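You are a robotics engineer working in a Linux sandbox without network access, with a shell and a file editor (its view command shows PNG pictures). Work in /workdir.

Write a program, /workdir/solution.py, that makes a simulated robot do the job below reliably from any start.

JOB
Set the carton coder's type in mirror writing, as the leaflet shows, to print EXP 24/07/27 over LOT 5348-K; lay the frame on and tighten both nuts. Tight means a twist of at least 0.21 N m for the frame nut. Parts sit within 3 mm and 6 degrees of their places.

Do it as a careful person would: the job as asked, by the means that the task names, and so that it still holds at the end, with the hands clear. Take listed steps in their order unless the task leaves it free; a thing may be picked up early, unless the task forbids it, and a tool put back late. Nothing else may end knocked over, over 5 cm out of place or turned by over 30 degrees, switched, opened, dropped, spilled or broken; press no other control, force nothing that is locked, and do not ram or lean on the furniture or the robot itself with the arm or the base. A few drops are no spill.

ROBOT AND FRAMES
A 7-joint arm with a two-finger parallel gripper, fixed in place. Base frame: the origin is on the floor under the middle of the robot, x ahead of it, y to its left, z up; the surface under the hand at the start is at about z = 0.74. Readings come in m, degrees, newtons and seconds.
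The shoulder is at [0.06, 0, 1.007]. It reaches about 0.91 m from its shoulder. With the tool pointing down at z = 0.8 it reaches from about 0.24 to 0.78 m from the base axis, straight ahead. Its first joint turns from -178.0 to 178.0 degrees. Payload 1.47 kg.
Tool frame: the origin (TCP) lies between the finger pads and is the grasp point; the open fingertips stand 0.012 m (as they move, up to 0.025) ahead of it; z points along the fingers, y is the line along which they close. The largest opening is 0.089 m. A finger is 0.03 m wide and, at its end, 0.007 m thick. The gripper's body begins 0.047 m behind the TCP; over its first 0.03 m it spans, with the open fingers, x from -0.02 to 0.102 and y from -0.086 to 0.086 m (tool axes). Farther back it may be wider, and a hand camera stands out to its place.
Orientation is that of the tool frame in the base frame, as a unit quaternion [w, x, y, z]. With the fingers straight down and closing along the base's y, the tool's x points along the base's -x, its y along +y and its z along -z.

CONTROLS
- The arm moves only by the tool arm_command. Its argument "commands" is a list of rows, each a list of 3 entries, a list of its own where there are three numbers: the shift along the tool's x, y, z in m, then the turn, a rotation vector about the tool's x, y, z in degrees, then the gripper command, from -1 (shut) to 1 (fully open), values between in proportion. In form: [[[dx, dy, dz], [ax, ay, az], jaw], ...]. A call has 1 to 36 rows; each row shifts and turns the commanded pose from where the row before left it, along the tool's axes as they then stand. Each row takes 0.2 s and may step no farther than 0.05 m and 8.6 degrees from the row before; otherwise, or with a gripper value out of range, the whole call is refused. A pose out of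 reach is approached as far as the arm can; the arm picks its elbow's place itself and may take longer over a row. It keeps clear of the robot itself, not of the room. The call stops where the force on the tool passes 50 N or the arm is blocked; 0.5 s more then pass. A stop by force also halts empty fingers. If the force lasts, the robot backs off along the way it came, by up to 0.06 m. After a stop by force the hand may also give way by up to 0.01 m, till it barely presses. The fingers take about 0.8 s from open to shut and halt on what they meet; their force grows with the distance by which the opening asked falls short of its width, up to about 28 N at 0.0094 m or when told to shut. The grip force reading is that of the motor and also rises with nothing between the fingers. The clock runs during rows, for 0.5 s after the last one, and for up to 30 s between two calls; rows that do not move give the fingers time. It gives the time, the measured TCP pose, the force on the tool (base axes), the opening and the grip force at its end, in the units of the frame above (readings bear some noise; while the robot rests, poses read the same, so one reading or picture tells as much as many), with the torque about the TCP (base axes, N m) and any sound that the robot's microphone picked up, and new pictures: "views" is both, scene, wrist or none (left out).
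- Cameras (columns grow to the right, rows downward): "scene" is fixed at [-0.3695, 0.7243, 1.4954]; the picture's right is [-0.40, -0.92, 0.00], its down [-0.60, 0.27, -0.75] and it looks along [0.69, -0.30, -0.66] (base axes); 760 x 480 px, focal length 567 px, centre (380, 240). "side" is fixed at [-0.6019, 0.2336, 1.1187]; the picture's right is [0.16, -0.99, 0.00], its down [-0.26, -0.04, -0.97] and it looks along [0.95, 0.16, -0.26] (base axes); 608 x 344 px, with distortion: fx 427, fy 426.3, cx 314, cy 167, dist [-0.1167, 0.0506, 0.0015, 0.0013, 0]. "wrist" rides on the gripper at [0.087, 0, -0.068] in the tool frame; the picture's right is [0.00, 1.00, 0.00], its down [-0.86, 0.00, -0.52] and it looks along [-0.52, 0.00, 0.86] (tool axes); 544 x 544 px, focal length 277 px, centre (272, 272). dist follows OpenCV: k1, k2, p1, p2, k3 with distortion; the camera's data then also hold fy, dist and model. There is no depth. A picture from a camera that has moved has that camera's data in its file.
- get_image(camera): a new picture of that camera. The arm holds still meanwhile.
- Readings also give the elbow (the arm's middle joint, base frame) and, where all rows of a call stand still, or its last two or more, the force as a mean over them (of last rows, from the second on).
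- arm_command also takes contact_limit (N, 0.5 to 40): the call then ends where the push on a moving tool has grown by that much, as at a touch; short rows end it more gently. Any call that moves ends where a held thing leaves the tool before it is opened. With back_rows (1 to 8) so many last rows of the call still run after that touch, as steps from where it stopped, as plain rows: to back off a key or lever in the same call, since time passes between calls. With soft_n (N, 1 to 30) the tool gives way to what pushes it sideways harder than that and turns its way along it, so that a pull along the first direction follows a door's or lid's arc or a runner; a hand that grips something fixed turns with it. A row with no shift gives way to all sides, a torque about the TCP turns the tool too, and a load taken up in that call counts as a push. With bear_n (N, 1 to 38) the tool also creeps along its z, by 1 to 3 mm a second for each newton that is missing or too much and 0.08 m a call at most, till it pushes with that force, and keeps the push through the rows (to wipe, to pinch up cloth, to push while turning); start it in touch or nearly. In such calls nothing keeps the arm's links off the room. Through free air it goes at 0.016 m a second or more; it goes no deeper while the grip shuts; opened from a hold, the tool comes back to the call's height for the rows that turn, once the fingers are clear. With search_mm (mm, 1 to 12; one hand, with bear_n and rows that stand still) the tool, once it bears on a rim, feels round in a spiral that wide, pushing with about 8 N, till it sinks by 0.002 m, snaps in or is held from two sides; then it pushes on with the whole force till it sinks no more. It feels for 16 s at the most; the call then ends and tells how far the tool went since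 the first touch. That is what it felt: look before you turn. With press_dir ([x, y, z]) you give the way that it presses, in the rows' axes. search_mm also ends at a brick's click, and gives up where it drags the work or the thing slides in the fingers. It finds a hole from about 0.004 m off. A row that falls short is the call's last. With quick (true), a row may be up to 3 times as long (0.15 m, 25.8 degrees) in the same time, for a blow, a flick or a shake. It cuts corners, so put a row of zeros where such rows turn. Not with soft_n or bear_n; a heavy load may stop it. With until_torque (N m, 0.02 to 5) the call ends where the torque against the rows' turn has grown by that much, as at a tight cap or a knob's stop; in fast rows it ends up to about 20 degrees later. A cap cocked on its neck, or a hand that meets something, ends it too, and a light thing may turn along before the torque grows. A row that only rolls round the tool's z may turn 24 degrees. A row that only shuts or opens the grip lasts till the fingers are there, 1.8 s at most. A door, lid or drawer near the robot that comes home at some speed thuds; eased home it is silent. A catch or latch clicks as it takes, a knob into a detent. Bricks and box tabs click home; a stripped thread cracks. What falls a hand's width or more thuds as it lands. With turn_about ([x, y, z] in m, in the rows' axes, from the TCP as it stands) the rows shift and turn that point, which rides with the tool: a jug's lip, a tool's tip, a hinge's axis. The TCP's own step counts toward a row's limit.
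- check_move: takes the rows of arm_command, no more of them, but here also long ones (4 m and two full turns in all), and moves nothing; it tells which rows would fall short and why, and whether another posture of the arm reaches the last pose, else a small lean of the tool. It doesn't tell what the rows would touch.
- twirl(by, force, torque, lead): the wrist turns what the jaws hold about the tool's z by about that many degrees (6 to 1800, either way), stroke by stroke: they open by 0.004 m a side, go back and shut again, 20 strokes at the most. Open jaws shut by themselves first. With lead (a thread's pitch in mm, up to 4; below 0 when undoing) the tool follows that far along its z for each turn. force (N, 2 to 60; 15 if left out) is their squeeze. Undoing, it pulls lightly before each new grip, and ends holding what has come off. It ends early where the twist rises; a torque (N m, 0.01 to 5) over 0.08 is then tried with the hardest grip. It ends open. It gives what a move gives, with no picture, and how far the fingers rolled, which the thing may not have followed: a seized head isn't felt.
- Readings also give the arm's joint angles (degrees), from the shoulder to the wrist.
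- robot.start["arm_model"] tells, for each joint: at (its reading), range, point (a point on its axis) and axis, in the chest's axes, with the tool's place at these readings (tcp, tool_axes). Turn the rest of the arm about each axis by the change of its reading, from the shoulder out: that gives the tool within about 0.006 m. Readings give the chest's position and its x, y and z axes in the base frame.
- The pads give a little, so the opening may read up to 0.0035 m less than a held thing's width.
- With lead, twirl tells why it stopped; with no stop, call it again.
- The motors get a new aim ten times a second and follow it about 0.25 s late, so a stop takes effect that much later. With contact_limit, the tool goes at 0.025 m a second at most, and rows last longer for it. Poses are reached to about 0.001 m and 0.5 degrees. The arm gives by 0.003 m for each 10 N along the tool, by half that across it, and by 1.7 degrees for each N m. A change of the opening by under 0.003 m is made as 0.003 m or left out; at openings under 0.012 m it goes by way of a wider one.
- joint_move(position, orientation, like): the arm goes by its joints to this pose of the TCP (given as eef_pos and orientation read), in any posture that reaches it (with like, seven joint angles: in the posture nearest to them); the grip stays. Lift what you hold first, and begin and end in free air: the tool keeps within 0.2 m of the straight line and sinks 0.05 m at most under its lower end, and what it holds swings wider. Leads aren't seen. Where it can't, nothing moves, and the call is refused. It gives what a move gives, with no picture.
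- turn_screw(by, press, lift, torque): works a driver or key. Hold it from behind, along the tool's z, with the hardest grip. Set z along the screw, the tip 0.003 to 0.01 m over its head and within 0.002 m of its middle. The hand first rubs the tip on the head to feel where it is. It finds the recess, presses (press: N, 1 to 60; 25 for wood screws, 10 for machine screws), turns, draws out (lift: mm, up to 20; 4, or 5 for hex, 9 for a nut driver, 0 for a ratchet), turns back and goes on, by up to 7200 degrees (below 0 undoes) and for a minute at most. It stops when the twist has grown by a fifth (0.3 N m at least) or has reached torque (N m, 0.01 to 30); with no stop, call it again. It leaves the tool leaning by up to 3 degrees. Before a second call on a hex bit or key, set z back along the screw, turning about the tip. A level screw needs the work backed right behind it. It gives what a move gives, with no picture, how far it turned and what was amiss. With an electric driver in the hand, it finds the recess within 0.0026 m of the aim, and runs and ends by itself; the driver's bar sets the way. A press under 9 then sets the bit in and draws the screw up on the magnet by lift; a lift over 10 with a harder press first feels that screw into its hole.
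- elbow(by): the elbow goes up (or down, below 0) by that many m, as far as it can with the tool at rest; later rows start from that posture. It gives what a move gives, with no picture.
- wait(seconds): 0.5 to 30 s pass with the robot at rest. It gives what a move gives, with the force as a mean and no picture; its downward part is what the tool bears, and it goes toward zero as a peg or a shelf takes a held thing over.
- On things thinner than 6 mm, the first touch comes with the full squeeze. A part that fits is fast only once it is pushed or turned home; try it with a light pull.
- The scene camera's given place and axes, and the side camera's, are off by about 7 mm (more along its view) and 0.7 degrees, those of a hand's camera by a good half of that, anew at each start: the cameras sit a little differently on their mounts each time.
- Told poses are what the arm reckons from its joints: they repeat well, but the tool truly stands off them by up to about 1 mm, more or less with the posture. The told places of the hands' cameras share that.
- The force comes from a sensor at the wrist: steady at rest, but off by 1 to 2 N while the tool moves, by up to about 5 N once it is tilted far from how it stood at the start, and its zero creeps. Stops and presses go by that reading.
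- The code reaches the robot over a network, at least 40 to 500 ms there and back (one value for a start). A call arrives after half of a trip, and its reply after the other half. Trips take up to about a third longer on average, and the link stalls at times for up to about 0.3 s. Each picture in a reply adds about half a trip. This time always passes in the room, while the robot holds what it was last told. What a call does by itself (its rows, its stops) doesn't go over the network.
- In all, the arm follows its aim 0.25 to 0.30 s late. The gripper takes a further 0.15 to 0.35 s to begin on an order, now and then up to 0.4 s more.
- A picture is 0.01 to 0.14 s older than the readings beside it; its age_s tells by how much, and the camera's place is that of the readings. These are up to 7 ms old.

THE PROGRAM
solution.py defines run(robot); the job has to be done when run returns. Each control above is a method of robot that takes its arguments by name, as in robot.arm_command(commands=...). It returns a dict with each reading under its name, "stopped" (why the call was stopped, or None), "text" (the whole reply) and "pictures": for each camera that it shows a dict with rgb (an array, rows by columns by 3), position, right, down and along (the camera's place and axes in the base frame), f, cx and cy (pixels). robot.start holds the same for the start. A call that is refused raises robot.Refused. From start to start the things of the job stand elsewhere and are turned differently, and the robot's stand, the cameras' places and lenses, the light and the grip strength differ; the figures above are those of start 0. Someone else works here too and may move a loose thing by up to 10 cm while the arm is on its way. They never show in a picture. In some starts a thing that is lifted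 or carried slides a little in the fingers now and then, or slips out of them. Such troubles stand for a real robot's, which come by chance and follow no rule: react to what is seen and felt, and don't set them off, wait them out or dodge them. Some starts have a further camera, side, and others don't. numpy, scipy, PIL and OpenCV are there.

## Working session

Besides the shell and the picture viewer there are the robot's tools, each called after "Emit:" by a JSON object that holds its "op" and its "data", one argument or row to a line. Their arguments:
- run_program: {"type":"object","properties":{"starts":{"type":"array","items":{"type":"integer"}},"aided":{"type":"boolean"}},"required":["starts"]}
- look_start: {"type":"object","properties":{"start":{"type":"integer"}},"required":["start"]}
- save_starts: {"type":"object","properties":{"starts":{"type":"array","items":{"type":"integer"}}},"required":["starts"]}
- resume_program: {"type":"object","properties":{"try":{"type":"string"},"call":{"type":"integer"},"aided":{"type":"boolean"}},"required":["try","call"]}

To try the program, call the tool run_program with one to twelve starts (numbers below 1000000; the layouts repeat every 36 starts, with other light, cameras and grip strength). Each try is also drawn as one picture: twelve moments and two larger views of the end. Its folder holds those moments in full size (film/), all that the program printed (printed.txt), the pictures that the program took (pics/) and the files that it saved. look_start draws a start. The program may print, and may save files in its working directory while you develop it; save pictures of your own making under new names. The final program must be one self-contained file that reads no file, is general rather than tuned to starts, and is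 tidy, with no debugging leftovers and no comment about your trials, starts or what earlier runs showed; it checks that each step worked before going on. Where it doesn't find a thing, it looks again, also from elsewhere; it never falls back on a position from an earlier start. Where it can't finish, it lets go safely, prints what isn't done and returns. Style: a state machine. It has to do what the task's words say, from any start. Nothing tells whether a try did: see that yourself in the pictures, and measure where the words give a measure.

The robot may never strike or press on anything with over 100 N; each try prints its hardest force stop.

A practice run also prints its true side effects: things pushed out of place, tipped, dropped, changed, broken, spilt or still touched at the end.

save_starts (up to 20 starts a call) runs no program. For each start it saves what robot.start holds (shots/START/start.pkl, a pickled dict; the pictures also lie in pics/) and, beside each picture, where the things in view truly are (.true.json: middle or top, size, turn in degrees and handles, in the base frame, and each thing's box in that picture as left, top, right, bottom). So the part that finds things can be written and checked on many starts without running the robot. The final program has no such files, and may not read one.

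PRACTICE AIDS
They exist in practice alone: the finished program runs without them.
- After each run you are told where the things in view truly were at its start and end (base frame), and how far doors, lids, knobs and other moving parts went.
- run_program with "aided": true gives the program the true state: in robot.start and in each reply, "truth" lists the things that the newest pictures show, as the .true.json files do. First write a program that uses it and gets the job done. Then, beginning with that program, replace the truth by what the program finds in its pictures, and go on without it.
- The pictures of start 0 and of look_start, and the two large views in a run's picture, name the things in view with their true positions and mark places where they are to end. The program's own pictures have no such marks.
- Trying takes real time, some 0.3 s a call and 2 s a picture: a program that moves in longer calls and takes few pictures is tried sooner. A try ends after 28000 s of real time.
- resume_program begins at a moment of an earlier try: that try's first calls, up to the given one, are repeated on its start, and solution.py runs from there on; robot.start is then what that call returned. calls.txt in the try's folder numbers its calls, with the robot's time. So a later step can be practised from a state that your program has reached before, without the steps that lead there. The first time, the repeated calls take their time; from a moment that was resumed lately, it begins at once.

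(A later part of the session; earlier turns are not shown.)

```bash
cd /workdir; cat src/5_parts.py src/dev.py
```

```text
# --------------------------------------------------------------------------------------------
# The nuts and the frame

def nut_edges(pose, picture):
    """The rim of the nut's top, its foot where that shows, and the rim of its bore."""
    eye = apply(inverse(pose), picture.camera[:3, 3])
    rim = Edges.circle(np.zeros(3), NUT_RADIUS, COLOUR, 48)
    rim.kind[rim.outward @ eye > NUT_RADIUS + 0.2 * eye[2]] = DARKER
    rim = rim.select(abs(rim.outward @ eye - NUT_RADIUS - 0.1 * eye[2]) > 0.1 * eye[2])
    return Edges.join([rim, Edges.circle(np.zeros(3), NUT_BORE, BRIGHTER, 16)])


def nut_wire(pose, picture):
    """All the edges that show of a nut that lies in any way."""
    eye = apply(inverse(pose), picture.camera[:3, 3])
    lines = []
    for z, size, facing in ((0.0, NUT_RADIUS, 1), (-HEAD_HEIGHT, NUT_RADIUS, -1), (-NUT_HEIGHT, COLLAR_RADIUS, -1),
                            (0.0, NUT_BORE, 1), (-NUT_HEIGHT, NUT_BORE, -1)):
        ring = Edges.circle(UP * z, size, COLOUR, round(size / 0.0003))
        lines.append(ring.select((facing * (eye[2] - z) > 0) | (ring.outward @ eye > size) & (size > NUT_BORE)))
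    if np.hypot(*eye[:2]) > 0.3 * abs(eye[2]):
        for side, (top, bottom, size) in product((1, -1), ((0.0, HEAD_HEIGHT, NUT_RADIUS),
                                                           (HEAD_HEIGHT, NUT_HEIGHT, COLLAR_RADIUS))):
            outward = direction(np.degrees(np.arctan2(eye[1], eye[0]) + side * np.arccos(size / np.hypot(*eye[:2]))))
            lines.append(Edges.line(size * outward - UP * top, size * outward - UP * bottom, outward, spacing=0.0017))
    edges = Edges.join(lines)
    share = (-HEAD_HEIGHT - edges.points[:, 2:]) / (eye[2] - edges.points[:, 2:])
    crossing = edges.points + share * (eye - edges.points)
    return edges.select((edges.points[:, 2] > -HEAD_HEIGHT - 1e-6) | (share[:, 0] < 0)
                        | (np.linalg.norm(crossing[:, :2], axis=1) > NUT_RADIUS))


def collar_down(picture, pose):
    """Whether the nut with its bore's rim at this pose stands the right way up."""
    flipped = pose @ pose_of(-UP * NUT_HEIGHT, turn((0.0, 180.0, 0.0)))
    right, wrong = (fit_edges([picture], nut_wire, way, (3, 3, 0, 0, 0, 0), (4.0, 2.0)) for way in (pose, flipped))
    log("collar", right.share, wrong.share)
    return right.share > wrong.share - 0.05


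def bores(picture, plane, extent):
    """The points of the plane where a black spot lies in the middle of an even, dark grey disc."""
    step = 0.001
    pixels = picture.top_view(plane, (extent, extent), step)
    size = np.linalg.norm(grid((0.011, 0.011), step), axis=-1)
    spot, disc = (np.float32(area / area.sum()) for area in (size < 0.0023, abs(size - 0.0083) < 0.0028))
    view = picture.sample(picture.grey, pixels)
    mean = cv2.filter2D(view, -1, disc) + 1e-3
    spread = np.sqrt(abs(cv2.filter2D(view ** 2, -1, disc) - mean ** 2))
    tinge = cv2.filter2D(picture.sample(abs(picture.red) + abs(picture.blue) + 1 - picture.clear, pixels), -1, disc)
    score = 1 - (cv2.filter2D(view, -1, spot) + 2 * spread) / mean
    score[(mean < 0.12) | (mean > 0.85) | (tinge > 0.25)] = 0.0
    return [apply(plane, (x, y, 0.0)) for x, y, _, _ in peaks(score, step, 0.25, 0.008)]


def find_nuts(picture, floor, around=None):
    """The nuts that lie flat in a picture, or only those close around a point."""
    eye = picture.camera[:3, 3]
    plane = pose_of((eye[0], eye[1], BENCH_Z + NUT_HEIGHT) if around is None else around)
    found = []
    for point in bores(picture, plane, min(1.1 * (eye[2] - BENCH_Z), 0.3) if around is None else 0.03):
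        z = floor(picture, point) + NUT_HEIGHT
        fit = fit_edges([picture], nut_edges, pose_of(along_ray(eye, point, z)), (3, 3, 0, 0, 0, 0), (3.0, 2.0))
        if fit.share > 0.6 and fit.count > 24:
            found.append(Part("nut", fit.pose, picture.favours(fit.pose) * fit.share))
    return found


def steel(picture):
    return (picture.red > -0.09) & (abs(picture.red - picture.blue) < 0.14) & (picture.bright > 0.55)


def frame_edges(pose, picture):
    """The edges of the frame's top: its rim, its windows and its holes."""
    lines = []
    for (hx, hy), y, sense in ((HOLDER_HALF, 0.0, 1), (WINDOW_HALF, ROW_Y, -1), (WINDOW_HALF, -ROW_Y, -1)):
        for s in (-1, 1):
            lines += [Edges.line((-hx + 0.003, y + s * hy, 0), (hx - 0.003, y + s * hy, 0), (0, s * sense, 0), spacing=0.005),
                      Edges.line((s * hx, y - hy + 0.002, 0), (s * hx, y + hy - 0.002, 0), (s * sense, 0, 0), spacing=0.002)]
    for s in (-1, 1):
        hole = Edges.circle(np.array([s * STUD_X, 0.0, 0.0]), FRAME_HOLE, count=8)
        hole.outward *= -1
        lines.append(hole)
    edges = Edges.join(lines)
    handle = [((-HANDLE_HALF[0], -HANDLE_HALF[1], 0.0), (*HANDLE_HALF, HANDLE_HEIGHT))]
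    return edges.select(~hidden(edges.points, apply(inverse(pose), picture.camera[:3, 3]), handle))


def frame_outline(pose, picture):
    edges = frame_edges(pose, picture)
    edges.kind[:] = DARKER
    return edges


def fit_frame(picture, pose):
    """The frame that lies level near this pose, or None."""
    rough = fit_edges([picture.painted(steel)], frame_outline, pose, (8, 8, 0, 0, 0, 4), (10.0, 5.0, 3.0))
    fit = fit_edges([picture], frame_edges, rough.pose, (3, 3, 0.5, 0, 0, 2), (3.0, 2.0, 1.5))
    if fit.share < 0.7 or fit.count < 120:
        return None
    return Part("frame", fit.pose, picture.favours(fit.pose) * fit.share * min(fit.count / 300, 1.0))


def find_frame(picture, upright):
    """The frame, if it lies on the bench in this picture, with its yaw near to 'upright'."""
    step, eye = 0.004, picture.camera[:3, 3]
    plane = pose_of((eye[0], eye[1], BENCH_Z + FRAME_THICKNESS))
    view = picture.sample((picture.mask(steel) - 0.5) * picture.clear, picture.top_view(plane, (0.4, 0.4), step))

    def pattern(points):
        plate = in_rectangle(points, HOLDER_HALF, step)
        windows = sum(in_rectangle(points, WINDOW_HALF, step, (0.0, y)) for y in (ROW_Y, -ROW_Y))
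        return contrast(plate - windows, in_rectangle(points, np.add(HOLDER_HALF, 0.01), step) - plate + windows)

    score, yaw = match_turned(view, step, pattern, 0.18, upright + np.arange(-90.0, 90.0, 3.0))
    for x, y, row, column in peaks(score, step, 0.45, 0.05)[:1]:
        return fit_frame(picture, plane @ level_pose(x, y, 0.0, yaw[row, column]))
    return None


# --------------------------------------------------------------------------------------------
# A part in the hand or in its seat

def held_edges(label, pose, picture):
    """The edges of a block or nut that show in the gap between the fingers."""
    if label == "nut":
        eye = apply(inverse(pose), picture.camera[:3, 3])
        foot = Edges.circle(-UP * HEAD_HEIGHT, NUT_RADIUS, COLOUR, 72)
        rim = Edges.circle(np.zeros(3), NUT_RADIUS, COLOUR, 72)
        edges = Edges.join([foot.select(foot.outward @ eye > NUT_RADIUS), rim.select(rim.outward @ eye < 0)])
    else:
        edges = block_edges(block_width(label), pose, picture)
    return edges.select(abs(apply(inverse(picture.tool) @ pose, edges.points)[:, 1]) < picture.opening / 2 - 0.002)


def fit_held(picture, label, pose):
    """The pose of the part in hand, which may have slid down from the one given."""
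    if label == "frame":
        starts = [pose @ pose_of(-UP * drop, turn((tilt, 0, 0))) for drop in (0.0, 0.003) for tilt in (0, -5, 5)]
        fits = [fit_edges([picture], frame_edges, start, (0.5, 1.5, 3, 5, 0.5, 0.5), (5.0, 3.0, 1.5)) for start in starts]
    else:
        view = copy(picture)
        view.clear = np.ones_like(picture.clear)
        fits = [fit_edges([view], partial(held_edges, label), shifted(pose, -UP * drop), (0.15, 0.15, 1.5, 0, 0, 0), (2.0, 1.5))
                for drop in np.arange(0.0, 0.009, 0.0015)]
    if label in GLYPHS:
        for fit in fits:
            fit.share = (fit.share + 2 * glyph_match(picture, fit.pose, label)) / 3
    return max(fits, key=lambda fit: fit.share - 20 * np.linalg.norm(fit.pose[:3, 3] - pose[:3, 3]))


def sits_in(picture, label, seat):
    """Whether a picture shows the part sitting in this seat."""
    if label in GLYPHS:
        log("sits", glyph_match(picture, seat, label), label)
        return picture.shows(seat[:3, 3])[0] and glyph_match(picture, seat, label) > 0.72
    model = {"nut": nut_edges, "frame": frame_edges}.get(label, face_edges)
    fit = fit_edges([picture], model, seat, (1, 1, 0, 0, 0, 0.3), (3.0, 2.0, 1.5))
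    log("sits", fit.share, label, apart(fit.pose, seat))
    if label == "blank" and read_face(picture, seat, WIDE, 0.0)[0] != label:
        return False
    return fit.share > 0.45 and apart(fit.pose, seat) < 0.002


# ---- development only
import pickle, time, os, traceback, copy as _copy
T0 = time.time()
SNAPS = []
CALLS = [0]
def _fmt(x):
    if isinstance(x, np.ndarray) and x.shape == (4, 4):
        return "<%s|%s>" % (" ".join("%.1f" % v for v in x[:3, 3] * 1e3), " ".join("%.2f" % v for v in turn_vector(x)))
    if isinstance(x, Part):
        return "%s%s t%.2f" % (x.label, _fmt(x.pose), x.trust)
    if isinstance(x, Grip):
        h, t = split_axes(x.hold)
        return "grip(h%.0f l%.0f z%.0f o%.0f %s)" % (h, np.linalg.norm(t), x.hold[2, 3] * 1e3, x.opening * 1e3, "D" if x.direct else "relay")
    if isinstance(x, float):
        return "%.4f" % x
    return str(x)
LOG = []
def log(*a):
    LOG.append("[%d] " % CALLS[0] + " ".join(_fmt(x) for x in a))
def snap(job, tag, picture=None):
    if picture is None:
        if not EXTRA: return
        job.arm.look()
    r = {k: v for k, v in job.arm.reading.items()}
    SNAPS.append(dict(tag=tag, call=CALLS[0], reading=r, label=job.step.label if job.steps else None, seat=job.step.seat if job.steps else None, hold=job.grip.hold.copy() if job.grip else None,
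                      mount=(job.arm.mount.told, job.arm.mount.pose.copy()), holder=job.bench.holder, fitted=[(p.label, p.pose) for p in job.bench.fitted], loose=[(p.label, p.pose) for p in job.bench.loose], bare=np.packbits(job.bench.bare), tint=job.arm.tint))
class Proxy:
    def __init__(self, robot): self.r = robot
    def __getattr__(self, n):
        v = getattr(self.r, n)
        if n in ("start", "Refused"): return v
        def f(*a, **k):
            CALLS[0] += 1
            o = v(*a, **k)
            if n != "check_move":
                extra = [l for l in o["text"].split("\n") if l.split(":")[0] not in ("clock", "eef_pos", "orientation", "force", "mean force", "wrist_torque", "width", "grip_force", "joint angles", "elbow", "joints allow a turn about the tool's z of", "chest position", "chest axes") and "changed by as much as was asked" not in l and l.strip()]
                if extra: log("  +", n, " / ".join(extra)[:400])
            if 0:
                log("  *", n, str(o.get("stopped"))[:70] if o.get("stopped") else o["text"][-400:].replace("\n", " / "))
            return o
        return f
def _state(job):
    P = lambda l: [(p.label, p.pose, p.trust) for p in l]
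    return dict(call=CALLS[0], left=len(job.steps), mount=(job.arm.mount.told, job.arm.mount.pose), aim=job.arm.aim, jaw=job.arm.jaw, holder=job.bench.holder,
                loose=P(job.bench.loose), fitted=P(job.bench.fitted), bare=job.bench.bare, tint=job.arm.tint)
def run(robot):
    states = []
    if RESUME:
        st = [s for s in pickle.load(open("/workdir/runs/%s/states.pkl" % RESUME[0], "rb")) if s["call"] == RESUME[1]][0]
        if "wrist" not in robot.start["pictures"]:
            robot.start = robot.arm_command(commands=[[[0, 0, 0], [0, 0, 0], st["jaw"]]], views="wrist"); CALLS[0] += 1
    job = Job(Proxy(robot))
    state = job.find_holder
    if RESUME:
        CALLS[0] += st["call"]
        job.arm.mount.told, job.arm.mount.pose = st["mount"]; job.arm.aim = st["aim"]; job.arm.jaw = st["jaw"]; job.arm.tint = st["tint"]
        job.bench = Bench(st["holder"]); job.bench.bare = st["bare"]
        job.bench.loose = [Part(*p) for p in st["loose"]]; job.bench.fitted = [Part(*p) for p in st["fitted"]]
        job.steps = job.steps[len(job.steps) - st["left"]:]
        state = job.choose
    if LABELS:
        job.steps = [Step(l, [s for s in job_steps() if s.label == l][0].seat) for l in LABELS]
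    drops = dict(DROPS); rng = np.random.default_rng(int(robot.start["pictures"]["wrist"]["rgb"].sum()) % 100000)
    if DROPS:
        global MOST_TRIES, STATIONS
        MOST_TRIES = 8; STATIONS = STATIONS[10:17:3]
    try:
        while state:
            try:
                if state.__name__ == "deliver" and drops.get(job.step.label, 0):
                    drops[job.step.label] -= 1
                    arm = job.arm; goal = job.seat_on(job.bench.holder) @ job.grip.hold; goal[2, 3] = TRAVEL_Z
                    poses, _ = arm.way(arm.aim, goal, arm.reading["joint angles"][6], 0.036)
                    k = max(len(poses) - int(rng.integers(3, 7)), 0); poses = [arm.aim] + poses
                    rows = [[t[:3, 3].tolist(), turn_vector(t).tolist(), -1.0 if i < k else 0.0] for i, t in enumerate(inverse(a) @ b for a, b in zip(poses, poses[1:]))]
                    arm.jaw = 0.0; arm.note(job.robot.arm_command(commands=rows[-36:]), resting=True); arm.set_opening(0.045)
                    log("NOTE drop", job.step.label, poses[min(k + 2, len(poses) - 1)])
                    state = job.lose(poses[min(k + 2, len(poses) - 1)])
                elif state.__name__ == "deliver" and LABELS and job.step.label == "nut":
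                    job.put_down(job.taken_from); log("NOTE nut ok"); job.steps.pop(0); job.bench.loose.append(Part("nut", job.taken_from, .5)); state = job.choose
                if state.__name__ == "inspect" and LABELS: break
                if state.__name__ == "choose":
                    states.append(_state(job))
                    if STOP and len(job.steps) <= STOP: break
                log("==", state.__name__, job.step.label if job.steps else "", "clock %.0f real %.0f" % (job.arm.reading["clock"], time.time() - T0))
                state = state()
            except GiveUp as reason:
                log("GIVEUP", reason)
                job.give_up(reason); state = None
                if DROPS:
                    job.bench.loose = [p for p in job.bench.loose if p.upright]; job.steps.pop(0); state = job.choose
    except Exception:
        log(traceback.format_exc()); print(traceback.format_exc()[-600:])
    finally:
        open("log.txt", "w").write("\n".join(LOG) + "\n")
        pickle.dump(SNAPS, open("snaps.pkl", "wb")); pickle.dump(states, open("states.pkl", "wb"))
        print("left", len(job.steps), "real %.0f" % (time.time() - T0))
```

```bash
cd /workdir; cat src/2_picture.py
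```

```text
# --------------------------------------------------------------------------------------------
# Pictures

BENCH_COLOUR = np.array([0.82, 1.0, 0.85], np.float32)


@dataclass(eq=False)
class Part:
    """A loose thing of the job; its pose lies in the middle of its top."""
    label: str
    pose: np.ndarray
    trust: float

    @property
    def upright(self):
        return self.pose[2, 2] > 0.9999


def green(picture):
    return (picture.red < -0.1) & (picture.blue < -0.08)


def tool_pose(reading):
    w, x, y, z = reading["orientation"]
    return pose_of(reading["eef_pos"], Rotation.from_quat([x, y, z, w]).as_matrix())


def camera_pose(shot):
    left, _, right = np.linalg.svd(np.column_stack([shot["right"], shot["down"], shot["along"]]))
    return pose_of(shot["position"], left @ right)


def bench_tint(rgb):
    """The colour of the green bench in a picture, or None where too little of it shows."""
    smooth = cv2.blur(rgb, (5, 5))[::4, ::4] + 1.0
    red, green, blue = np.moveaxis(np.log(smooth), 2, 0)
    bench = (green - (red + blue) / 2 > 0.12) & (green - red > 0.1) & (smooth[..., 1] > 40)
    return np.median(smooth[bench], axis=0) if bench.mean() > 0.03 else None


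class Picture:
    """A picture with its camera, its colours balanced so that the bench always looks alike."""

    def __init__(self, shot, tint=None):
        rgb = np.asarray(shot["rgb"], np.float32)
        own = bench_tint(rgb)
        self.tint = next(t for t in (own, tint, BENCH_COLOUR * rgb.mean()) if t is not None)
        self.rgb = (rgb * (BENCH_COLOUR / self.tint)).astype(np.float32)
        self.grey = self.rgb.mean(axis=2)
        logs = np.log(cv2.GaussianBlur(self.rgb, (0, 0), 1.0) + 0.01)
        self.bright = np.exp(logs[..., 1])
        self.red = logs[..., 0] - logs[..., 1]
        self.blue = logs[..., 2] - logs[..., 1]
        self.clear = np.ones(self.grey.shape, np.float32)
        self.focal = np.array([shot["f"], shot.get("fy", shot["f"])])
        self.centre = np.array([shot["cx"], shot["cy"]]) - 0.5
        self.distortion = np.asarray(shot.get("dist", np.zeros(5)), float)
        self.told = camera_pose(shot)
        self.masks = {}

    @property
    def camera(self):
        return self.told

    def project(self, points, camera=None):
        local = apply(inverse(self.camera if camera is None else camera), points)
        flat = np.clip(local[..., :2] / np.maximum(local[..., 2:], 1e-3), -3.0, 3.0)
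        if self.distortion.any():
            k1, k2, p1, p2, k3 = self.distortion[:5]
            x, y = flat[..., 0], flat[..., 1]
            square = x * x + y * y
            bend = np.minimum(square, 2.0)
            scale = 1 + bend * (k1 + bend * (k2 + bend * k3))
            flat = np.stack([x * scale + 2 * p1 * x * y + p2 * (square + 2 * x * x),
                             y * scale + 2 * p2 * x * y + p1 * (square + 2 * y * y)], axis=-1)
        return flat * self.focal + self.centre

    @staticmethod
    def sample(image, pixels):
        return cv2.remap(image, np.asarray(pixels, np.float32), None, cv2.INTER_LINEAR)

    def shows(self, points):
        """For each point, whether it lies in the picture and not behind the hand."""
        return self.sample(self.clear, self.project(np.atleast_2d(points))[None])[0] > 0.99

    def mask(self, test):
        """Where the picture passes a test of colour."""
        if test not in self.masks:
            self.masks[test] = test(self).astype(np.float32)
        return self.masks[test]

    def painted(self, test):
        """The same view with a mask in place of the colours."""
        other = copy(self)
        other.rgb = np.dstack([cv2.GaussianBlur(self.mask(test), (0, 0), 1.2)] * 3)
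        return other

    def without(self, solids):
        """The same view with whatever these convex sets of points cover left out."""
        other = copy(self)
        other.clear = self.clear.copy()
        for solid in solids:
            cv2.fillConvexPoly(other.clear, cv2.convexHull(np.int32(self.project(solid).round())), 0.0)
        return other

    def favours(self, pose):
        """How good this view of a place is: 1 from close above, less from afar or aslant."""
        ray = self.camera[:3, 3] - pose[:3, 3]
        return float(0.12 * ray[2] / (ray @ ray))

    def blobs(self, mask, height, inner, outer):
        """The points at this height where a spot of the mask, of a size between the radii, stands alone."""
        step, eye = 0.002, self.camera[:3, 3]
        extent = min(1.1 * (eye[2] - height), 0.35)
        plane = pose_of((eye[0], eye[1], height))
        view = self.sample((mask - 0.2) * self.clear, self.top_view(plane, (extent + outer,) * 2, step))
        ring = np.linalg.norm(grid((outer + 0.008,) * 2, step), axis=-1)
        kernel = contrast(1.0 * (ring <= inner), 1.0 * (abs(ring - outer) <= 0.008))
        score = cv2.GaussianBlur(cv2.filter2D(view, -1, kernel.astype(np.float32)), (0, 0), 2.0)
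        return [apply(plane, (x, y, 0.0)) for x, y, _, _ in peaks(score, step, 0.35, 0.012)
                if np.hypot(x, y) < extent]

    def top_view(self, plane, half, step):
        """The pixels that show a grid on the plane's xy; rows run along y, columns along x."""
        return self.project(apply(plane, grid(half, step)))


class WristPicture(Picture):
    """A picture of the hand's camera; its place follows from the tool's and from the mount."""

    def __init__(self, reading, mount, tint=None):
        super().__init__(reading["pictures"]["wrist"], tint)
        self.mount = mount
        self.tool = pose_of(reading["eef_pos"], self.told[:3, :3] @ mount.told[:3, :3].T)
        self.opening = reading["width"]
        clear = self.without([apply(self.tool, part) for part in hand_parts(self.opening)]).clear
        self.clear = cv2.erode(clear, np.ones((5, 5)), borderValue=0.0)

    @property
    def camera(self):
        return self.tool @ self.mount.pose


class Mount:
    """Where the wrist camera sits on the tool: as told, and as calibrated."""

    def __init__(self, reading):
        seen = inverse(tool_pose(reading)) @ camera_pose(reading["pictures"]["wrist"])
        self.told = pose_of(CAMERA_IN_TOOL, seen[:3, :3])
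        self.pose = self.told.copy()


def hand_parts(opening):
    """Convex sets of points that enclose the hand, in the tool's frame."""
    half, tip = opening / 2, tip_reach(opening)
    parts = [box_corners((-0.03, -0.06, -0.11), (0.038, 0.06, -0.0495))]
    for side in (-1.0, 1.0):
        finger = box_corners((-0.015, half, tip - 0.042), (0.015, half + 0.009, tip))
        link = np.vstack([box_corners((-0.016, half + 0.002, tip - 0.06), (0.016, half + 0.016, tip - 0.022)),
                          box_corners((-0.02, half + 0.004, tip - 0.065), (0.02, half + 0.024, tip - 0.042))])
        lever = np.vstack([link[8:], box_corners((-0.02, 0.012, -0.08), (0.02, 0.075, -0.06))])
        parts += [part * (1.0, side, 1.0) for part in (finger, link, lever)]
    return parts


def grid(half, step):
    """The points of a level grid round the origin, with an odd count each way."""
    xs, ys = (np.arange(-round(h / step), round(h / step) + 1) * step for h in half)
    x, y = np.meshgrid(xs, ys)
    return np.stack([x, y, np.zeros_like(x)], axis=-1)


def in_rectangle(points, half, soft, middle=(0.0, 0.0)):
    """1 inside the rectangle and 0 outside, with an edge of that width."""
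    depth = np.minimum(half[0] - abs(points[..., 0] - middle[0]), half[1] - abs(points[..., 1] - middle[1]))
    return np.clip(depth / soft + 0.5, 0.0, 1.0)


def match_turned(view, step, pattern, extent, yaws):
    """Slides a pattern, given as weights by place, over a top view at each yaw.

    Returns the best score at each place of the view and the yaw that gives it.
    """
    points = grid((extent, extent), step)
    best, best_yaw = np.full(view.shape, -np.inf, np.float32), np.zeros(view.shape, np.float32)
    for yaw in yaws:
        kernel = pattern(points @ turn((0.0, 0.0, yaw))).astype(np.float32)
        score = cv2.filter2D(view, -1, kernel, borderType=cv2.BORDER_CONSTANT)
        best_yaw[score > best] = yaw
        best = np.maximum(best, score)
    return best, best_yaw


def peaks(score, step, floor, spacing):
    """(x, y, row, column) of the local maxima of a score map, the best first."""
    size = 2 * round(spacing / step) + 1
    rows, columns = np.nonzero((score >= cv2.dilate(score, np.ones((size, size)))) & (score > floor))
    order = np.argsort(-score[rows, columns])
    return [((c - score.shape[1] // 2) * step, (r - score.shape[0] // 2) * step, r, c)
            for r, c in zip(rows[order], columns[order])]


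def contrast(inside, around):
    """Weights that give the mean over one area less the mean over another."""
    return inside / inside.sum() - around / around.sum()


def silhouette(solids, pose, plane, picture, half, step):
    """The silhouette of convex sets of points, in a top view of the plane."""
    eye = apply(inverse(plane), picture.camera[:3, 3])
    count = round(half / step)
    image = np.zeros((2 * count + 1,) * 2, np.uint8)
    for solid in solids:
        corners = apply(inverse(plane) @ pose, solid)
        flat = eye[:2] + (corners[:, :2] - eye[:2]) * eye[2] / (eye[2] - corners[:, 2:])
        cv2.fillConvexPoly(image, cv2.convexHull(((flat / step + count) * 16).astype(np.int32)), 1, shift=4)
    return image


def match_shapes(picture, mask, solids, poses, slack):
    """Slides a small part's silhouette at each pose over the mask; gives the poses so moved and their scores."""
    step, half = 0.001, 0.046
    plane = pose_of(apply(poses[0], solids[0].mean(axis=0)))
    view = picture.sample((mask - 0.5) * picture.clear, picture.top_view(plane, (half + slack,) * 2, step))
    options = []
    for pose in poses:
        inside = silhouette(solids, pose, plane, picture, half, step)
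        around = cv2.dilate(inside, np.ones((11, 11))) - inside
        core = cv2.erode(inside, np.ones((11, 11)))
        kernel = contrast(inside - 0.7 * core, around).astype(np.float32)
        _, score, _, (column, row) = cv2.minMaxLoc(cv2.matchTemplate(view, kernel, cv2.TM_CCORR))
        options.append((shifted(pose, (column * step - slack, row * step - slack, 0.0)), score))
    return options


def best_of(options):
    return max(options, key=lambda option: option[1])


# --------------------------------------------------------------------------------------------
# Fitting a part's edges to pictures

COLOUR, DARKER, BRIGHTER, CREST = range(4)      # what an edge looks like, going outward


@dataclass
class Edges:
    """Points on a part's edges, in its own frame."""
    points: np.ndarray
    along: np.ndarray
    outward: np.ndarray
    kind: np.ndarray

    @staticmethod
    def line(start, end, outward, kind=COLOUR, spacing=0.003):
        start, end = np.asarray(start, float), np.asarray(end, float)
        length = np.linalg.norm(end - start)
        count = max(2, round(length / spacing))
        points = start + np.outer((np.arange(count) + 0.5) / count, end - start)
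        return Edges(points, np.tile((end - start) / length, (count, 1)),
                     np.tile(np.asarray(outward, float), (count, 1)), np.full(count, kind))

    @staticmethod
    def circle(middle, size, kind=COLOUR, count=36):
        outward = np.array([direction(360.0 * i / count) for i in range(count)])
        return Edges(middle + size * outward, np.cross(UP, outward), outward, np.full(count, kind))

    @staticmethod
    def join(parts):
        return Edges(*(np.concatenate([getattr(p, name) for p in parts])
                       for name in ("points", "along", "outward", "kind")))

    def select(self, keep):
        return Edges(self.points[keep], self.along[keep], self.outward[keep], self.kind[keep])


def trace(picture, pose, edges, reach):
    """Looks across each edge point, up to reach pixels, for where the edge is in the picture.

    Returns the points that were found, their pixels, the edges' normals and weights.
    """
    pixels = picture.project(apply(pose, edges.points))
    along = picture.project(apply(pose, edges.points + 1e-4 * edges.along)) - pixels
    along /= np.linalg.norm(along, axis=1, keepdims=True) + 1e-12
    normal = along[:, ::-1] * (1.0, -1.0)
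    outward = picture.project(apply(pose, edges.points + 1e-4 * edges.outward)) - pixels
    normal *= np.where((normal * outward).sum(axis=1) < 0, -1.0, 1.0)[:, None]

    offsets = np.arange(-reach - 2.5, reach + 2.51, 0.5)
    line = pixels[:, None] + offsets[None, :, None] * normal[:, None]
    profile = np.mean([picture.sample(picture.rgb, line + s * along[:, None]) for s in (-2, -1, 0, 1, 2)], axis=0)
    step = profile[:, 6:-2] - profile[:, 2:-6]
    grey = profile.mean(axis=2)
    crest = grey[:, 4:-4] - np.maximum(grey[:, :-8], grey[:, 8:]) / 2 - (grey[:, :-8] + grey[:, 8:]) / 4
    strength = np.choose(edges.kind[:, None], [np.linalg.norm(step, axis=2) / np.sqrt(3),
                                               -step.mean(axis=2), step.mean(axis=2), crest])
    offsets = offsets[4:-4]
    middle = strength[:, 1:-1]
    is_peak = (middle >= strength[:, :-2]) & (middle >= strength[:, 2:])
    best = 1 + np.argmax(middle * is_peak * np.exp(-0.5 * (offsets[1:-1] / reach) ** 2), axis=1)
    rows = np.arange(len(best))
    before, top, after = (strength[rows, best + k] for k in (-1, 0, 1))
    offset = offsets[best] + np.clip(0.25 * (before - after) / np.minimum(before + after - 2 * top, -1e-9), -0.3, 0.3)
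    found = is_peak[rows, best - 1] & (top > 0.035) & (picture.sample(picture.clear, line).min(axis=1) > 0.99)
    return (edges.points[found], (pixels + offset[:, None] * normal)[found], normal[found],
            np.sqrt(np.minimum(top[found] / 0.12, 1.0)))


def nudged(pose, change):
    """The pose moved (mm) and turned (degrees) in its own axes."""
    return pose @ pose_of(change[:3] * 1e-3, turn(change[3:]))


@dataclass
class Fit:
    pose: np.ndarray
    share: float        # of the edge points in view, those that lie on an edge in the picture
    count: int


def fit_edges(pictures, model, pose, freedom, reaches=(4.0, 2.5, 1.5), mount=None):
    """Moves a part's pose until its edges lie on those in the pictures.

    model(pose, picture) gives the edges to look for. freedom is how far off the pose may be in
    its own axes (mm and degrees; 0 holds an axis fixed). With a mount, that is fitted as well.
    """
    spread = np.array(list(freedom) + ([5.0] * 3 + [0.5] * 3 if mount else [0.0] * 6))
    free = spread > 0
    change, traces, edges = np.zeros(12), [], []

    def misses(values):
        change[free] = values
        part = nudged(pose, change[:6])
        if mount:
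            mount.pose = nudged(mount.told, change[6:])
        return np.concatenate([((p.project(apply(part, points)) - pixels) * normal).sum(axis=1)
                               for p, (points, pixels, normal, _) in zip(pictures, traces)])

    def costs(values, weights, scale):
        miss = misses(values)
        return np.append(weights * np.sign(miss) * scale * np.sqrt(np.log1p((miss / scale) ** 2)),
                         values / spread[free])

    for reach in reaches:
        part = nudged(pose, change[:6])
        edges = [model(part, p) for p in pictures]
        edges = [e.select(p.shows(apply(part, e.points))) if len(e.points) else e for e, p in zip(edges, pictures)]
        pictures, edges = ([x for x, e in zip(items, edges) if len(e.points)] for items in (pictures, edges))
        traces = [trace(p, part, e, reach) for p, e in zip(pictures, edges)]
        if sum(len(t[0]) for t in traces) < 6:
            return Fit(pose, 0.0, 0)
        weights = np.concatenate([t[3] for t in traces])
        solution = least_squares(costs, change[free], args=(weights, reach / 3), method="lm",
                                 xtol=1e-4, ftol=1e-5, max_nfev=150)
        change[free] = solution.x
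    count = int((abs(misses(change[free])) < 0.8).sum())
    return Fit(nudged(pose, change[:6]), count / sum(len(e.points) for e in edges), count)
```

```bash
cd /workdir; cat src/3_holder.py src/4_blocks.py
```

```text
# --------------------------------------------------------------------------------------------
# The holder

def holder_blue(picture):
    blue = (picture.blue - picture.red > 0.12) & (picture.blue > -0.02) & (picture.bright < 1.0)
    return cv2.medianBlur(blue.astype(np.uint8), 5)


def spot_holder(picture, around, extent, step):
    """The dark blue holder's rough pose, but for a half turn, and how well it matches."""
    plane = pose_of((around[0], around[1], BENCH_Z + HOLDER_HEIGHT))
    pixels = picture.top_view(plane, (extent, extent), step)
    view = picture.sample((picture.mask(holder_blue) - 0.4) * picture.clear, pixels)

    def pattern(points):
        inside = in_rectangle(points, HOLDER_HALF, step)
        return contrast(inside, in_rectangle(points, np.add(HOLDER_HALF, 0.02), step) - inside)

    score, yaw = match_turned(view, step, pattern, 0.19, np.arange(0.0, 180.0, 800 * step))
    x, y, row, column = peaks(score, step, -np.inf, 0.05)[0]
    return plane @ level_pose(x, y, 0.0, yaw[row, column]), float(score[row, column])


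def divider(x, y):
    return Edges.line((x, y - 0.011, 0), (x, y + 0.011, 0), (1, 0, 0), CREST)


def holder_edges(pose, picture):
    """The edges of the holder's top that can be told apart from this side."""
    eye = apply(inverse(pose), picture.camera[:3, 3])
    hx, hy = HOLDER_HALF
    rim, inner = [], []
    for s in (-1, 1):
        rim += [Edges.line((-hx + 0.004, s * hy, 0), (hx - 0.004, s * hy, 0), (0, s, 0), BRIGHTER, 0.004),
                Edges.line((s * hx, -hy + 0.004, 0), (s * hx, hy - 0.004, 0), (s, 0, 0), BRIGHTER)]
        inner += [Edges.line((-0.092, s * 0.0157, 0), (0.092, s * 0.0157, 0), (0, s, 0), DARKER, 0.004),
                  Edges.line((-0.092, s * 0.0443, 0), (0.092, s * 0.0443, 0), (0, -s, 0), DARKER, 0.004)]
        inner += [Edges.line((e * 0.0945, s * 0.018, 0), (e * 0.0945, s * 0.042, 0), (-e, 0, 0), DARKER)
                  for e in (-1, 1)]
    rim = Edges.join(rim)
    facing = ((eye - rim.points) * rim.outward).sum(axis=1) / eye[2]
    rim.kind[facing > 0] = DARKER
    crests = Edges.join([divider(i * POCKET_PITCH, y) for y, first in ((ROW_Y, -4), (-ROW_Y, -3))
                         for i in range(first, 4)])
    return Edges.join([rim.select((facing < 0) | (facing > 0.2)), Edges.join(inner),
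                       crests.select(abs(crests.points[:, 0] - eye[0]) < 0.4 * eye[2])])


def holder_outline(pose, picture):
    """The holder's silhouette: its top's edge, or its foot's on the sides that face the camera."""
    eye = apply(inverse(pose), picture.camera[:3, 3])
    hx, hy = HOLDER_HALF
    sides = []
    for s in (-1, 1):
        z = -0.016 if s * eye[1] > hy else 0.0
        sides.append(Edges.line((-hx + 0.03, s * hy, z), (hx - 0.03, s * hy, z), (0, s, 0), DARKER, 0.006))
        z = -0.016 if s * eye[0] > hx else 0.0
        sides.append(Edges.line((s * hx, -hy + 0.02, z), (s * hx, hy - 0.02, z), (s, 0, 0), DARKER, 0.002))
    return Edges.join(sides)


def right_way_round(pose, pictures):
    """The holder's pose with y towards the row that has only one wide pocket."""
    def ribbed(candidate):
        plane = candidate @ pose_of((-4 * POCKET_PITCH, ROW_Y, -0.002))
        total = 0.0
        for picture in pictures:
            pixels = picture.top_view(plane, (0.005, 0.009), 0.0005)
            if picture.sample(picture.clear, pixels).min() > 0.99:
                total += abs(np.diff(picture.sample(picture.grey, pixels).mean(axis=0), 2)).sum()
        return total
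    return max((pose, pose @ level_pose(0, 0, 0, 180)), key=ribbed)


# --------------------------------------------------------------------------------------------
# The type blocks

# The outlines of the mirrored glyphs, as seen on a block's face, in tenths of a millimetre.
GLYPHS = {
    "0": "-4,-40 3,-40 11,-33 18,-8 16,23 3,41 -10,36 -18,11 -16,-23 | -1,-62 -17,-57 -32,-41 "
         "-39,-19 -40,13 -36,32 -27,49 -12,60 5,62 18,57 33,39 39,20 40,-15 28,-48 16,-58",
    "2": "-39,-61 -38,-44 -10,-42 -4,-37 -29,7 -31,32 -27,44 -16,56 -2,62 17,62 31,56 38,48 37,28 "
         "18,40 4,41 -6,33 -9,15 1,-7 39,-60 32,-63",
    "3": "3,-64 -16,-58 -30,-42 -33,-19 -25,7 -31,32 -29,42 -19,56 -3,63 15,64 30,57 31,40 4,41 "
         "-5,36 -7,23 -1,16 13,11 14,-4 -7,-16 -10,-30 3,-41 32,-34 35,-49 26,-60",
    "4": "-13,-62 -30,-59 -31,-28 -43,-19 -43,-5 -31,6 -31,57 -25,65 -12,58 43,-12 40,-22 -3,-23 "
         "-8,-29 -8,-57",
    "5": "28,-59 10,-63 -6,-61 -20,-55 -33,-39 -36,-19 -30,0 -19,11 2,18 6,24 3,41 -30,46 -31,56 "
         "-26,63 27,61 28,0 -4,-7 -11,-16 -12,-27 -5,-37 4,-41 36,-34 37,-52",
    "6": "-9,-38 7,-38 14,-30 14,-19 5,-13 -8,-15 -15,-27 | 7,-64 -8,-64 -22,-58 -32,-48 -38,-33 "
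         "-38,-19 -31,-3 -21,7 2,17 -22,45 -12,62 7,50 26,28 36,7 40,-14 37,-37 30,-50",
    "7": "30,-55 21,-59 12,-57 -38,58 -37,65 38,66 42,63 40,45 3,44 -2,40 32,-44",
    "8": "-5,15 4,16 12,26 11,33 4,40 -6,40 -13,33 -12,21 | -3,-40 8,-38 15,-29 12,-17 3,-11 "
         "-7,-12 -16,-22 -15,-32 | -2,-63 -22,-57 -38,-40 -41,-23 -31,4 -38,17 -39,30 -34,46 "
         "-26,55 -9,63 3,64 23,57 36,40 38,22 30,0 39,-14 41,-28 38,-40 29,-52 16,-60",
    "A": "0,-7 11,-1 10,9 4,16 -2,16 -8,7 -7,-2 | -45,-63 -51,-57 -5,62 5,63 22,25 51,-60 47,-63 "
         "35,-60 26,-36 18,-28 -14,-27 -22,-33 -33,-60",
    "K": "-46,-63 -44,-55 10,2 -35,60 -31,63 -11,61 20,28 28,24 33,61 40,64 53,62 56,44 54,-63 "
         "35,-61 32,-24 27,-18 -20,-62",
    "/": "40,-63 28,-61 -40,53 -40,65 -31,65 -24,59 43,-57",
    "-": "-25,-8 -23,11 20,12 25,8 25,-8 21,-11",
    "EXP": "-116,12 -104,9 -95,13 -93,31 -97,40 -110,41 -122,34 -125,24 | -55,-62 -11,-1 -16,13 "
           "-50,53 -50,62 -26,61 3,25 11,26 41,62 67,61 27,9 25,-2 71,-57 81,-44 123,-42 128,-29 "
           "128,-18 123,-11 85,-10 80,-6 83,10 123,12 127,16 126,39 120,43 81,43 76,60 97,64 145,63 "
           "151,59 151,-56 148,-62 48,-64 9,-21 -2,-28 -31,-63 | -72,-63 -91,-61 -93,-18 -99,-11 "
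           "-128,-7 -146,9 -147,39 -130,58 -110,63 -74,63 -69,58 -69,-60",
    "LOT": "10,-42 25,-40 38,-33 48,-19 52,9 45,27 32,39 18,44 6,43 -10,35 -22,18 -25,4 -23,-13 "
           "-16,-27 -3,-38 | 88,-60 83,-51 86,-43 120,-41 130,-34 132,59 145,62 150,57 150,-55 "
           "144,-60 | -107,-60 -112,-52 -113,37 -121,43 -146,44 -148,57 -144,61 -60,60 -57,56 -60,44 "
           "-85,43 -93,36 -93,-53 -96,-59 | 24,-61 -1,-59 -17,-52 -31,-40 -43,-14 -43,15 -34,39 "
           "-15,56 6,63 35,59 53,48 71,14 70,-18 61,-38 41,-56",
}
SYMMETRIC = ("0", "/", "-", "blank")


def block_boxes(width):
    """The body and the foot of a block, each as its lowest and its highest corner."""
    return np.array([[(-width / 2, -BLOCK_DEPTH / 2, -BLOCK_HEIGHT), (width / 2, BLOCK_DEPTH / 2, 0.0)],
                     [(-width / 2, -FOOT_DEPTH / 2, -BLOCK_HEIGHT),
                      (width / 2, FOOT_DEPTH / 2, FOOT_HEIGHT - BLOCK_HEIGHT)]])


def block_solids(width):
    return [box_corners(low, high) for low, high in block_boxes(width)]


def hidden(points, eye, boxes):
    """For each point, whether one of the boxes lies between it and the eye."""
    ray = eye - points
    ray = np.where(abs(ray) < 1e-9, 1e-9, ray)
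    result = np.zeros(len(points), bool)
    for low, high in boxes:
        a, b = (low - points) / ray, (high - points) / ray
        result |= np.maximum(np.minimum(a, b).max(axis=1), 0.0) < np.maximum(a, b).min(axis=1)
    return result


@cache
def block_wire(width):
    """All the edges of a block, with the normals of the two faces that meet at each."""
    body, foot, step = BLOCK_DEPTH / 2, FOOT_DEPTH / 2, FOOT_HEIGHT - BLOCK_HEIGHT
    side = [(body, 0.0), (body, step), (foot, step), (foot, -BLOCK_HEIGHT)]
    corners = np.array([(0.0, y, z) for y, z in side] + [(0.0, -y, z) for y, z in side[::-1]])
    x = np.array([1.0, 0.0, 0.0])
    runs = np.roll(corners, -1, axis=0) - corners
    normals = np.cross(x, runs / np.linalg.norm(runs, axis=1, keepdims=True))
    lines, others = [], []
    for i, corner in enumerate(corners):
        for end in (-x, x):
            start = corner + end * width / 2
            lines.append(Edges.line(start, start + runs[i], normals[i], spacing=0.0017))
            others.append(end)
        if abs(corner[1]) > body or corner[2] == 0.0:
            lines.append(Edges.line(corner - x * width / 2, corner + x * width / 2, normals[i], spacing=0.0017))
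            others.append(normals[i - 1])
    return Edges.join(lines), np.concatenate([[n] * len(e.points) for n, e in zip(others, lines)])


def block_edges(width, pose, picture, outline=False):
    """The block's edges that show from this camera, or only those of its silhouette."""
    edges, other = block_wire(width)
    eye = apply(inverse(pose), picture.camera[:3, 3])
    first, second = (((eye - edges.points) * n).sum(axis=1) > 0 for n in (edges.outward, other))
    keep = first != second if outline else first | second
    outward = np.where((first & ~second)[:, None], other, edges.outward)
    keep &= ~hidden(edges.points + 2e-4 * (edges.outward + other), eye, block_boxes(width))
    if outline:
        keep &= ~hidden(eye + 3 * (edges.points + 1e-3 * outward - eye), eye, block_boxes(width))
    return Edges(edges.points, edges.along, outward, np.full(len(keep), DARKER if outline else COLOUR)).select(keep)


def face_edges(pose, picture):
    """The rim of the blank's face."""
    edges = block_edges(WIDE, pose, picture)
    return edges.select(edges.points[:, 2] > -1e-6)


def cream(picture):
    """Where the picture has the blocks' colour, the glyphs filled in."""
    yellow = (picture.red - picture.blue > 0.11) & (picture.bright > 0.28)
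    white = (picture.red > -0.08) & (picture.blue - picture.red < 0.07) & (picture.bright > 0.7)
    mask = cv2.medianBlur((yellow | white).astype(np.uint8), 3)
    closed = cv2.morphologyEx(mask, cv2.MORPH_CLOSE, np.ones((3, 3)))
    _, gaps, stats, _ = cv2.connectedComponentsWithStats(1 - closed, connectivity=4)
    return np.maximum(closed, (stats[:, cv2.CC_STAT_AREA] < 1500)[gaps])


@cache
def glyph_pattern(label, blur):
    """The inner part of a block's face at 0.5 mm, blurred by that many tenths of a millimetre."""
    columns, rows = round(block_width(label) / 2 / 0.0005) - 2, 16
    middle = np.array([5 * columns + 2, 5 * rows + 2])
    image = np.ones(2 * middle[::-1] + 1, np.float32)
    cv2.fillPoly(image, [np.array([pair.split(",") for pair in outline.split()], np.int32) + middle
                         for outline in GLYPHS[label].split("|")], 0.0)
    return cv2.GaussianBlur(image, (0, 0), blur)[2::5, 2::5].copy()


def face_pixels(picture, pose, width):
    return picture.top_view(pose @ pose_of(UP * GLYPH_HEIGHT), (width / 2, BLOCK_DEPTH / 2), 0.0005)


def glyph_match(picture, pose, label):
    """How well the face of a block at this pose matches a glyph, within a millimetre."""
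    face = picture.sample(picture.grey, face_pixels(picture, pose, block_width(label)))
    blur = int(np.clip(np.linalg.norm(picture.camera[:3, 3] - pose[:3, 3]) / picture.focal[0] * 8e3, 3, 9))
    return float(cv2.matchTemplate(face, glyph_pattern(label, blur), cv2.TM_CCOEFF_NORMED).max())


def read_face(picture, pose, width, upright):
    """The block's label, its pose with the glyph upright, and how sure the reading is.

    Where both ways round match alike, the one nearer to the yaw 'upright' is taken.
    """
    pixels = face_pixels(picture, pose, width)
    if picture.sample(picture.clear, pixels[3:-3, 3:-3]).min() < 0.99:
        return None, pose, 0.0
    ways = sorted((pose, pose @ level_pose(0, 0, 0, 180)), key=lambda way: abs(wrap(yaw_of(way) - upright)))
    dark, light = np.percentile(picture.sample(picture.grey, pixels[4:-4, 4:-4]), (2, 80))
    if dark > 0.72 * light:
        tinge = np.median(picture.sample(picture.red - picture.blue, pixels))
        return ("blank", ways[0], 0.85) if width == WIDE and tinge < 0.3 and light > 0.5 else (None, pose, 0.0)
    options = []
    for label in (label for label in GLYPHS if block_width(label) == width):
        first, second = (glyph_match(picture, way, label) for way in ways)
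        turned = label not in SYMMETRIC and second > first + 0.04
        options.append((label, ways[int(turned)], max(first, second)))
    return max(options, key=lambda option: option[2])


def fit_block(picture, pose, width, upright, slack=0.010, spins=(-10, 0, 10)):
    """The standing block of that width near this pose, or None."""
    poses = [pose @ level_pose(0, 0, 0, spin) for spin in spins]
    pose, match = best_of(match_shapes(picture, picture.mask(cream), block_solids(width), poses, slack))
    if match < 0.45:
        return None
    fit = fit_edges([picture], partial(block_edges, width), pose, (2, 2, 0, 0, 0, 6), (3.0, 2.0, 1.5))
    label, pose, sure = read_face(picture, fit.pose, width, upright)
    if label is None or sure < 0.72 or fit.share < (0.6 if label == "blank" else 0.45):
        return None
    return Part(label, pose, picture.favours(pose) * min(sure, fit.share + 0.2))


def find_blocks(picture, floor, upright):
    """All standing blocks in a picture; floor(picture, point) gives the height to stand on."""
    found = []
    for point in picture.blobs(picture.mask(cream), BENCH_Z + 0.02, 0.008, 0.032):
        z = floor(picture, point) + BLOCK_HEIGHT
        place = along_ray(picture.camera[:3, 3], point, z - BLOCK_HEIGHT / 2)
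        poses = [level_pose(place[0], place[1], z, yaw) for yaw in range(0, 180, 12)]
        options = [(*best_of(match_shapes(picture, picture.mask(cream), block_solids(width), poses, 0.012)), width)
                   for width in (NARROW, WIDE)]
        for pose, _, width in sorted(options, key=lambda option: -option[1]):
            block = fit_block(picture, pose, width, upright, 0.003, (-8, -4, 0, 4, 8))
            if block:
                found.append(block)
                break
    return found
```

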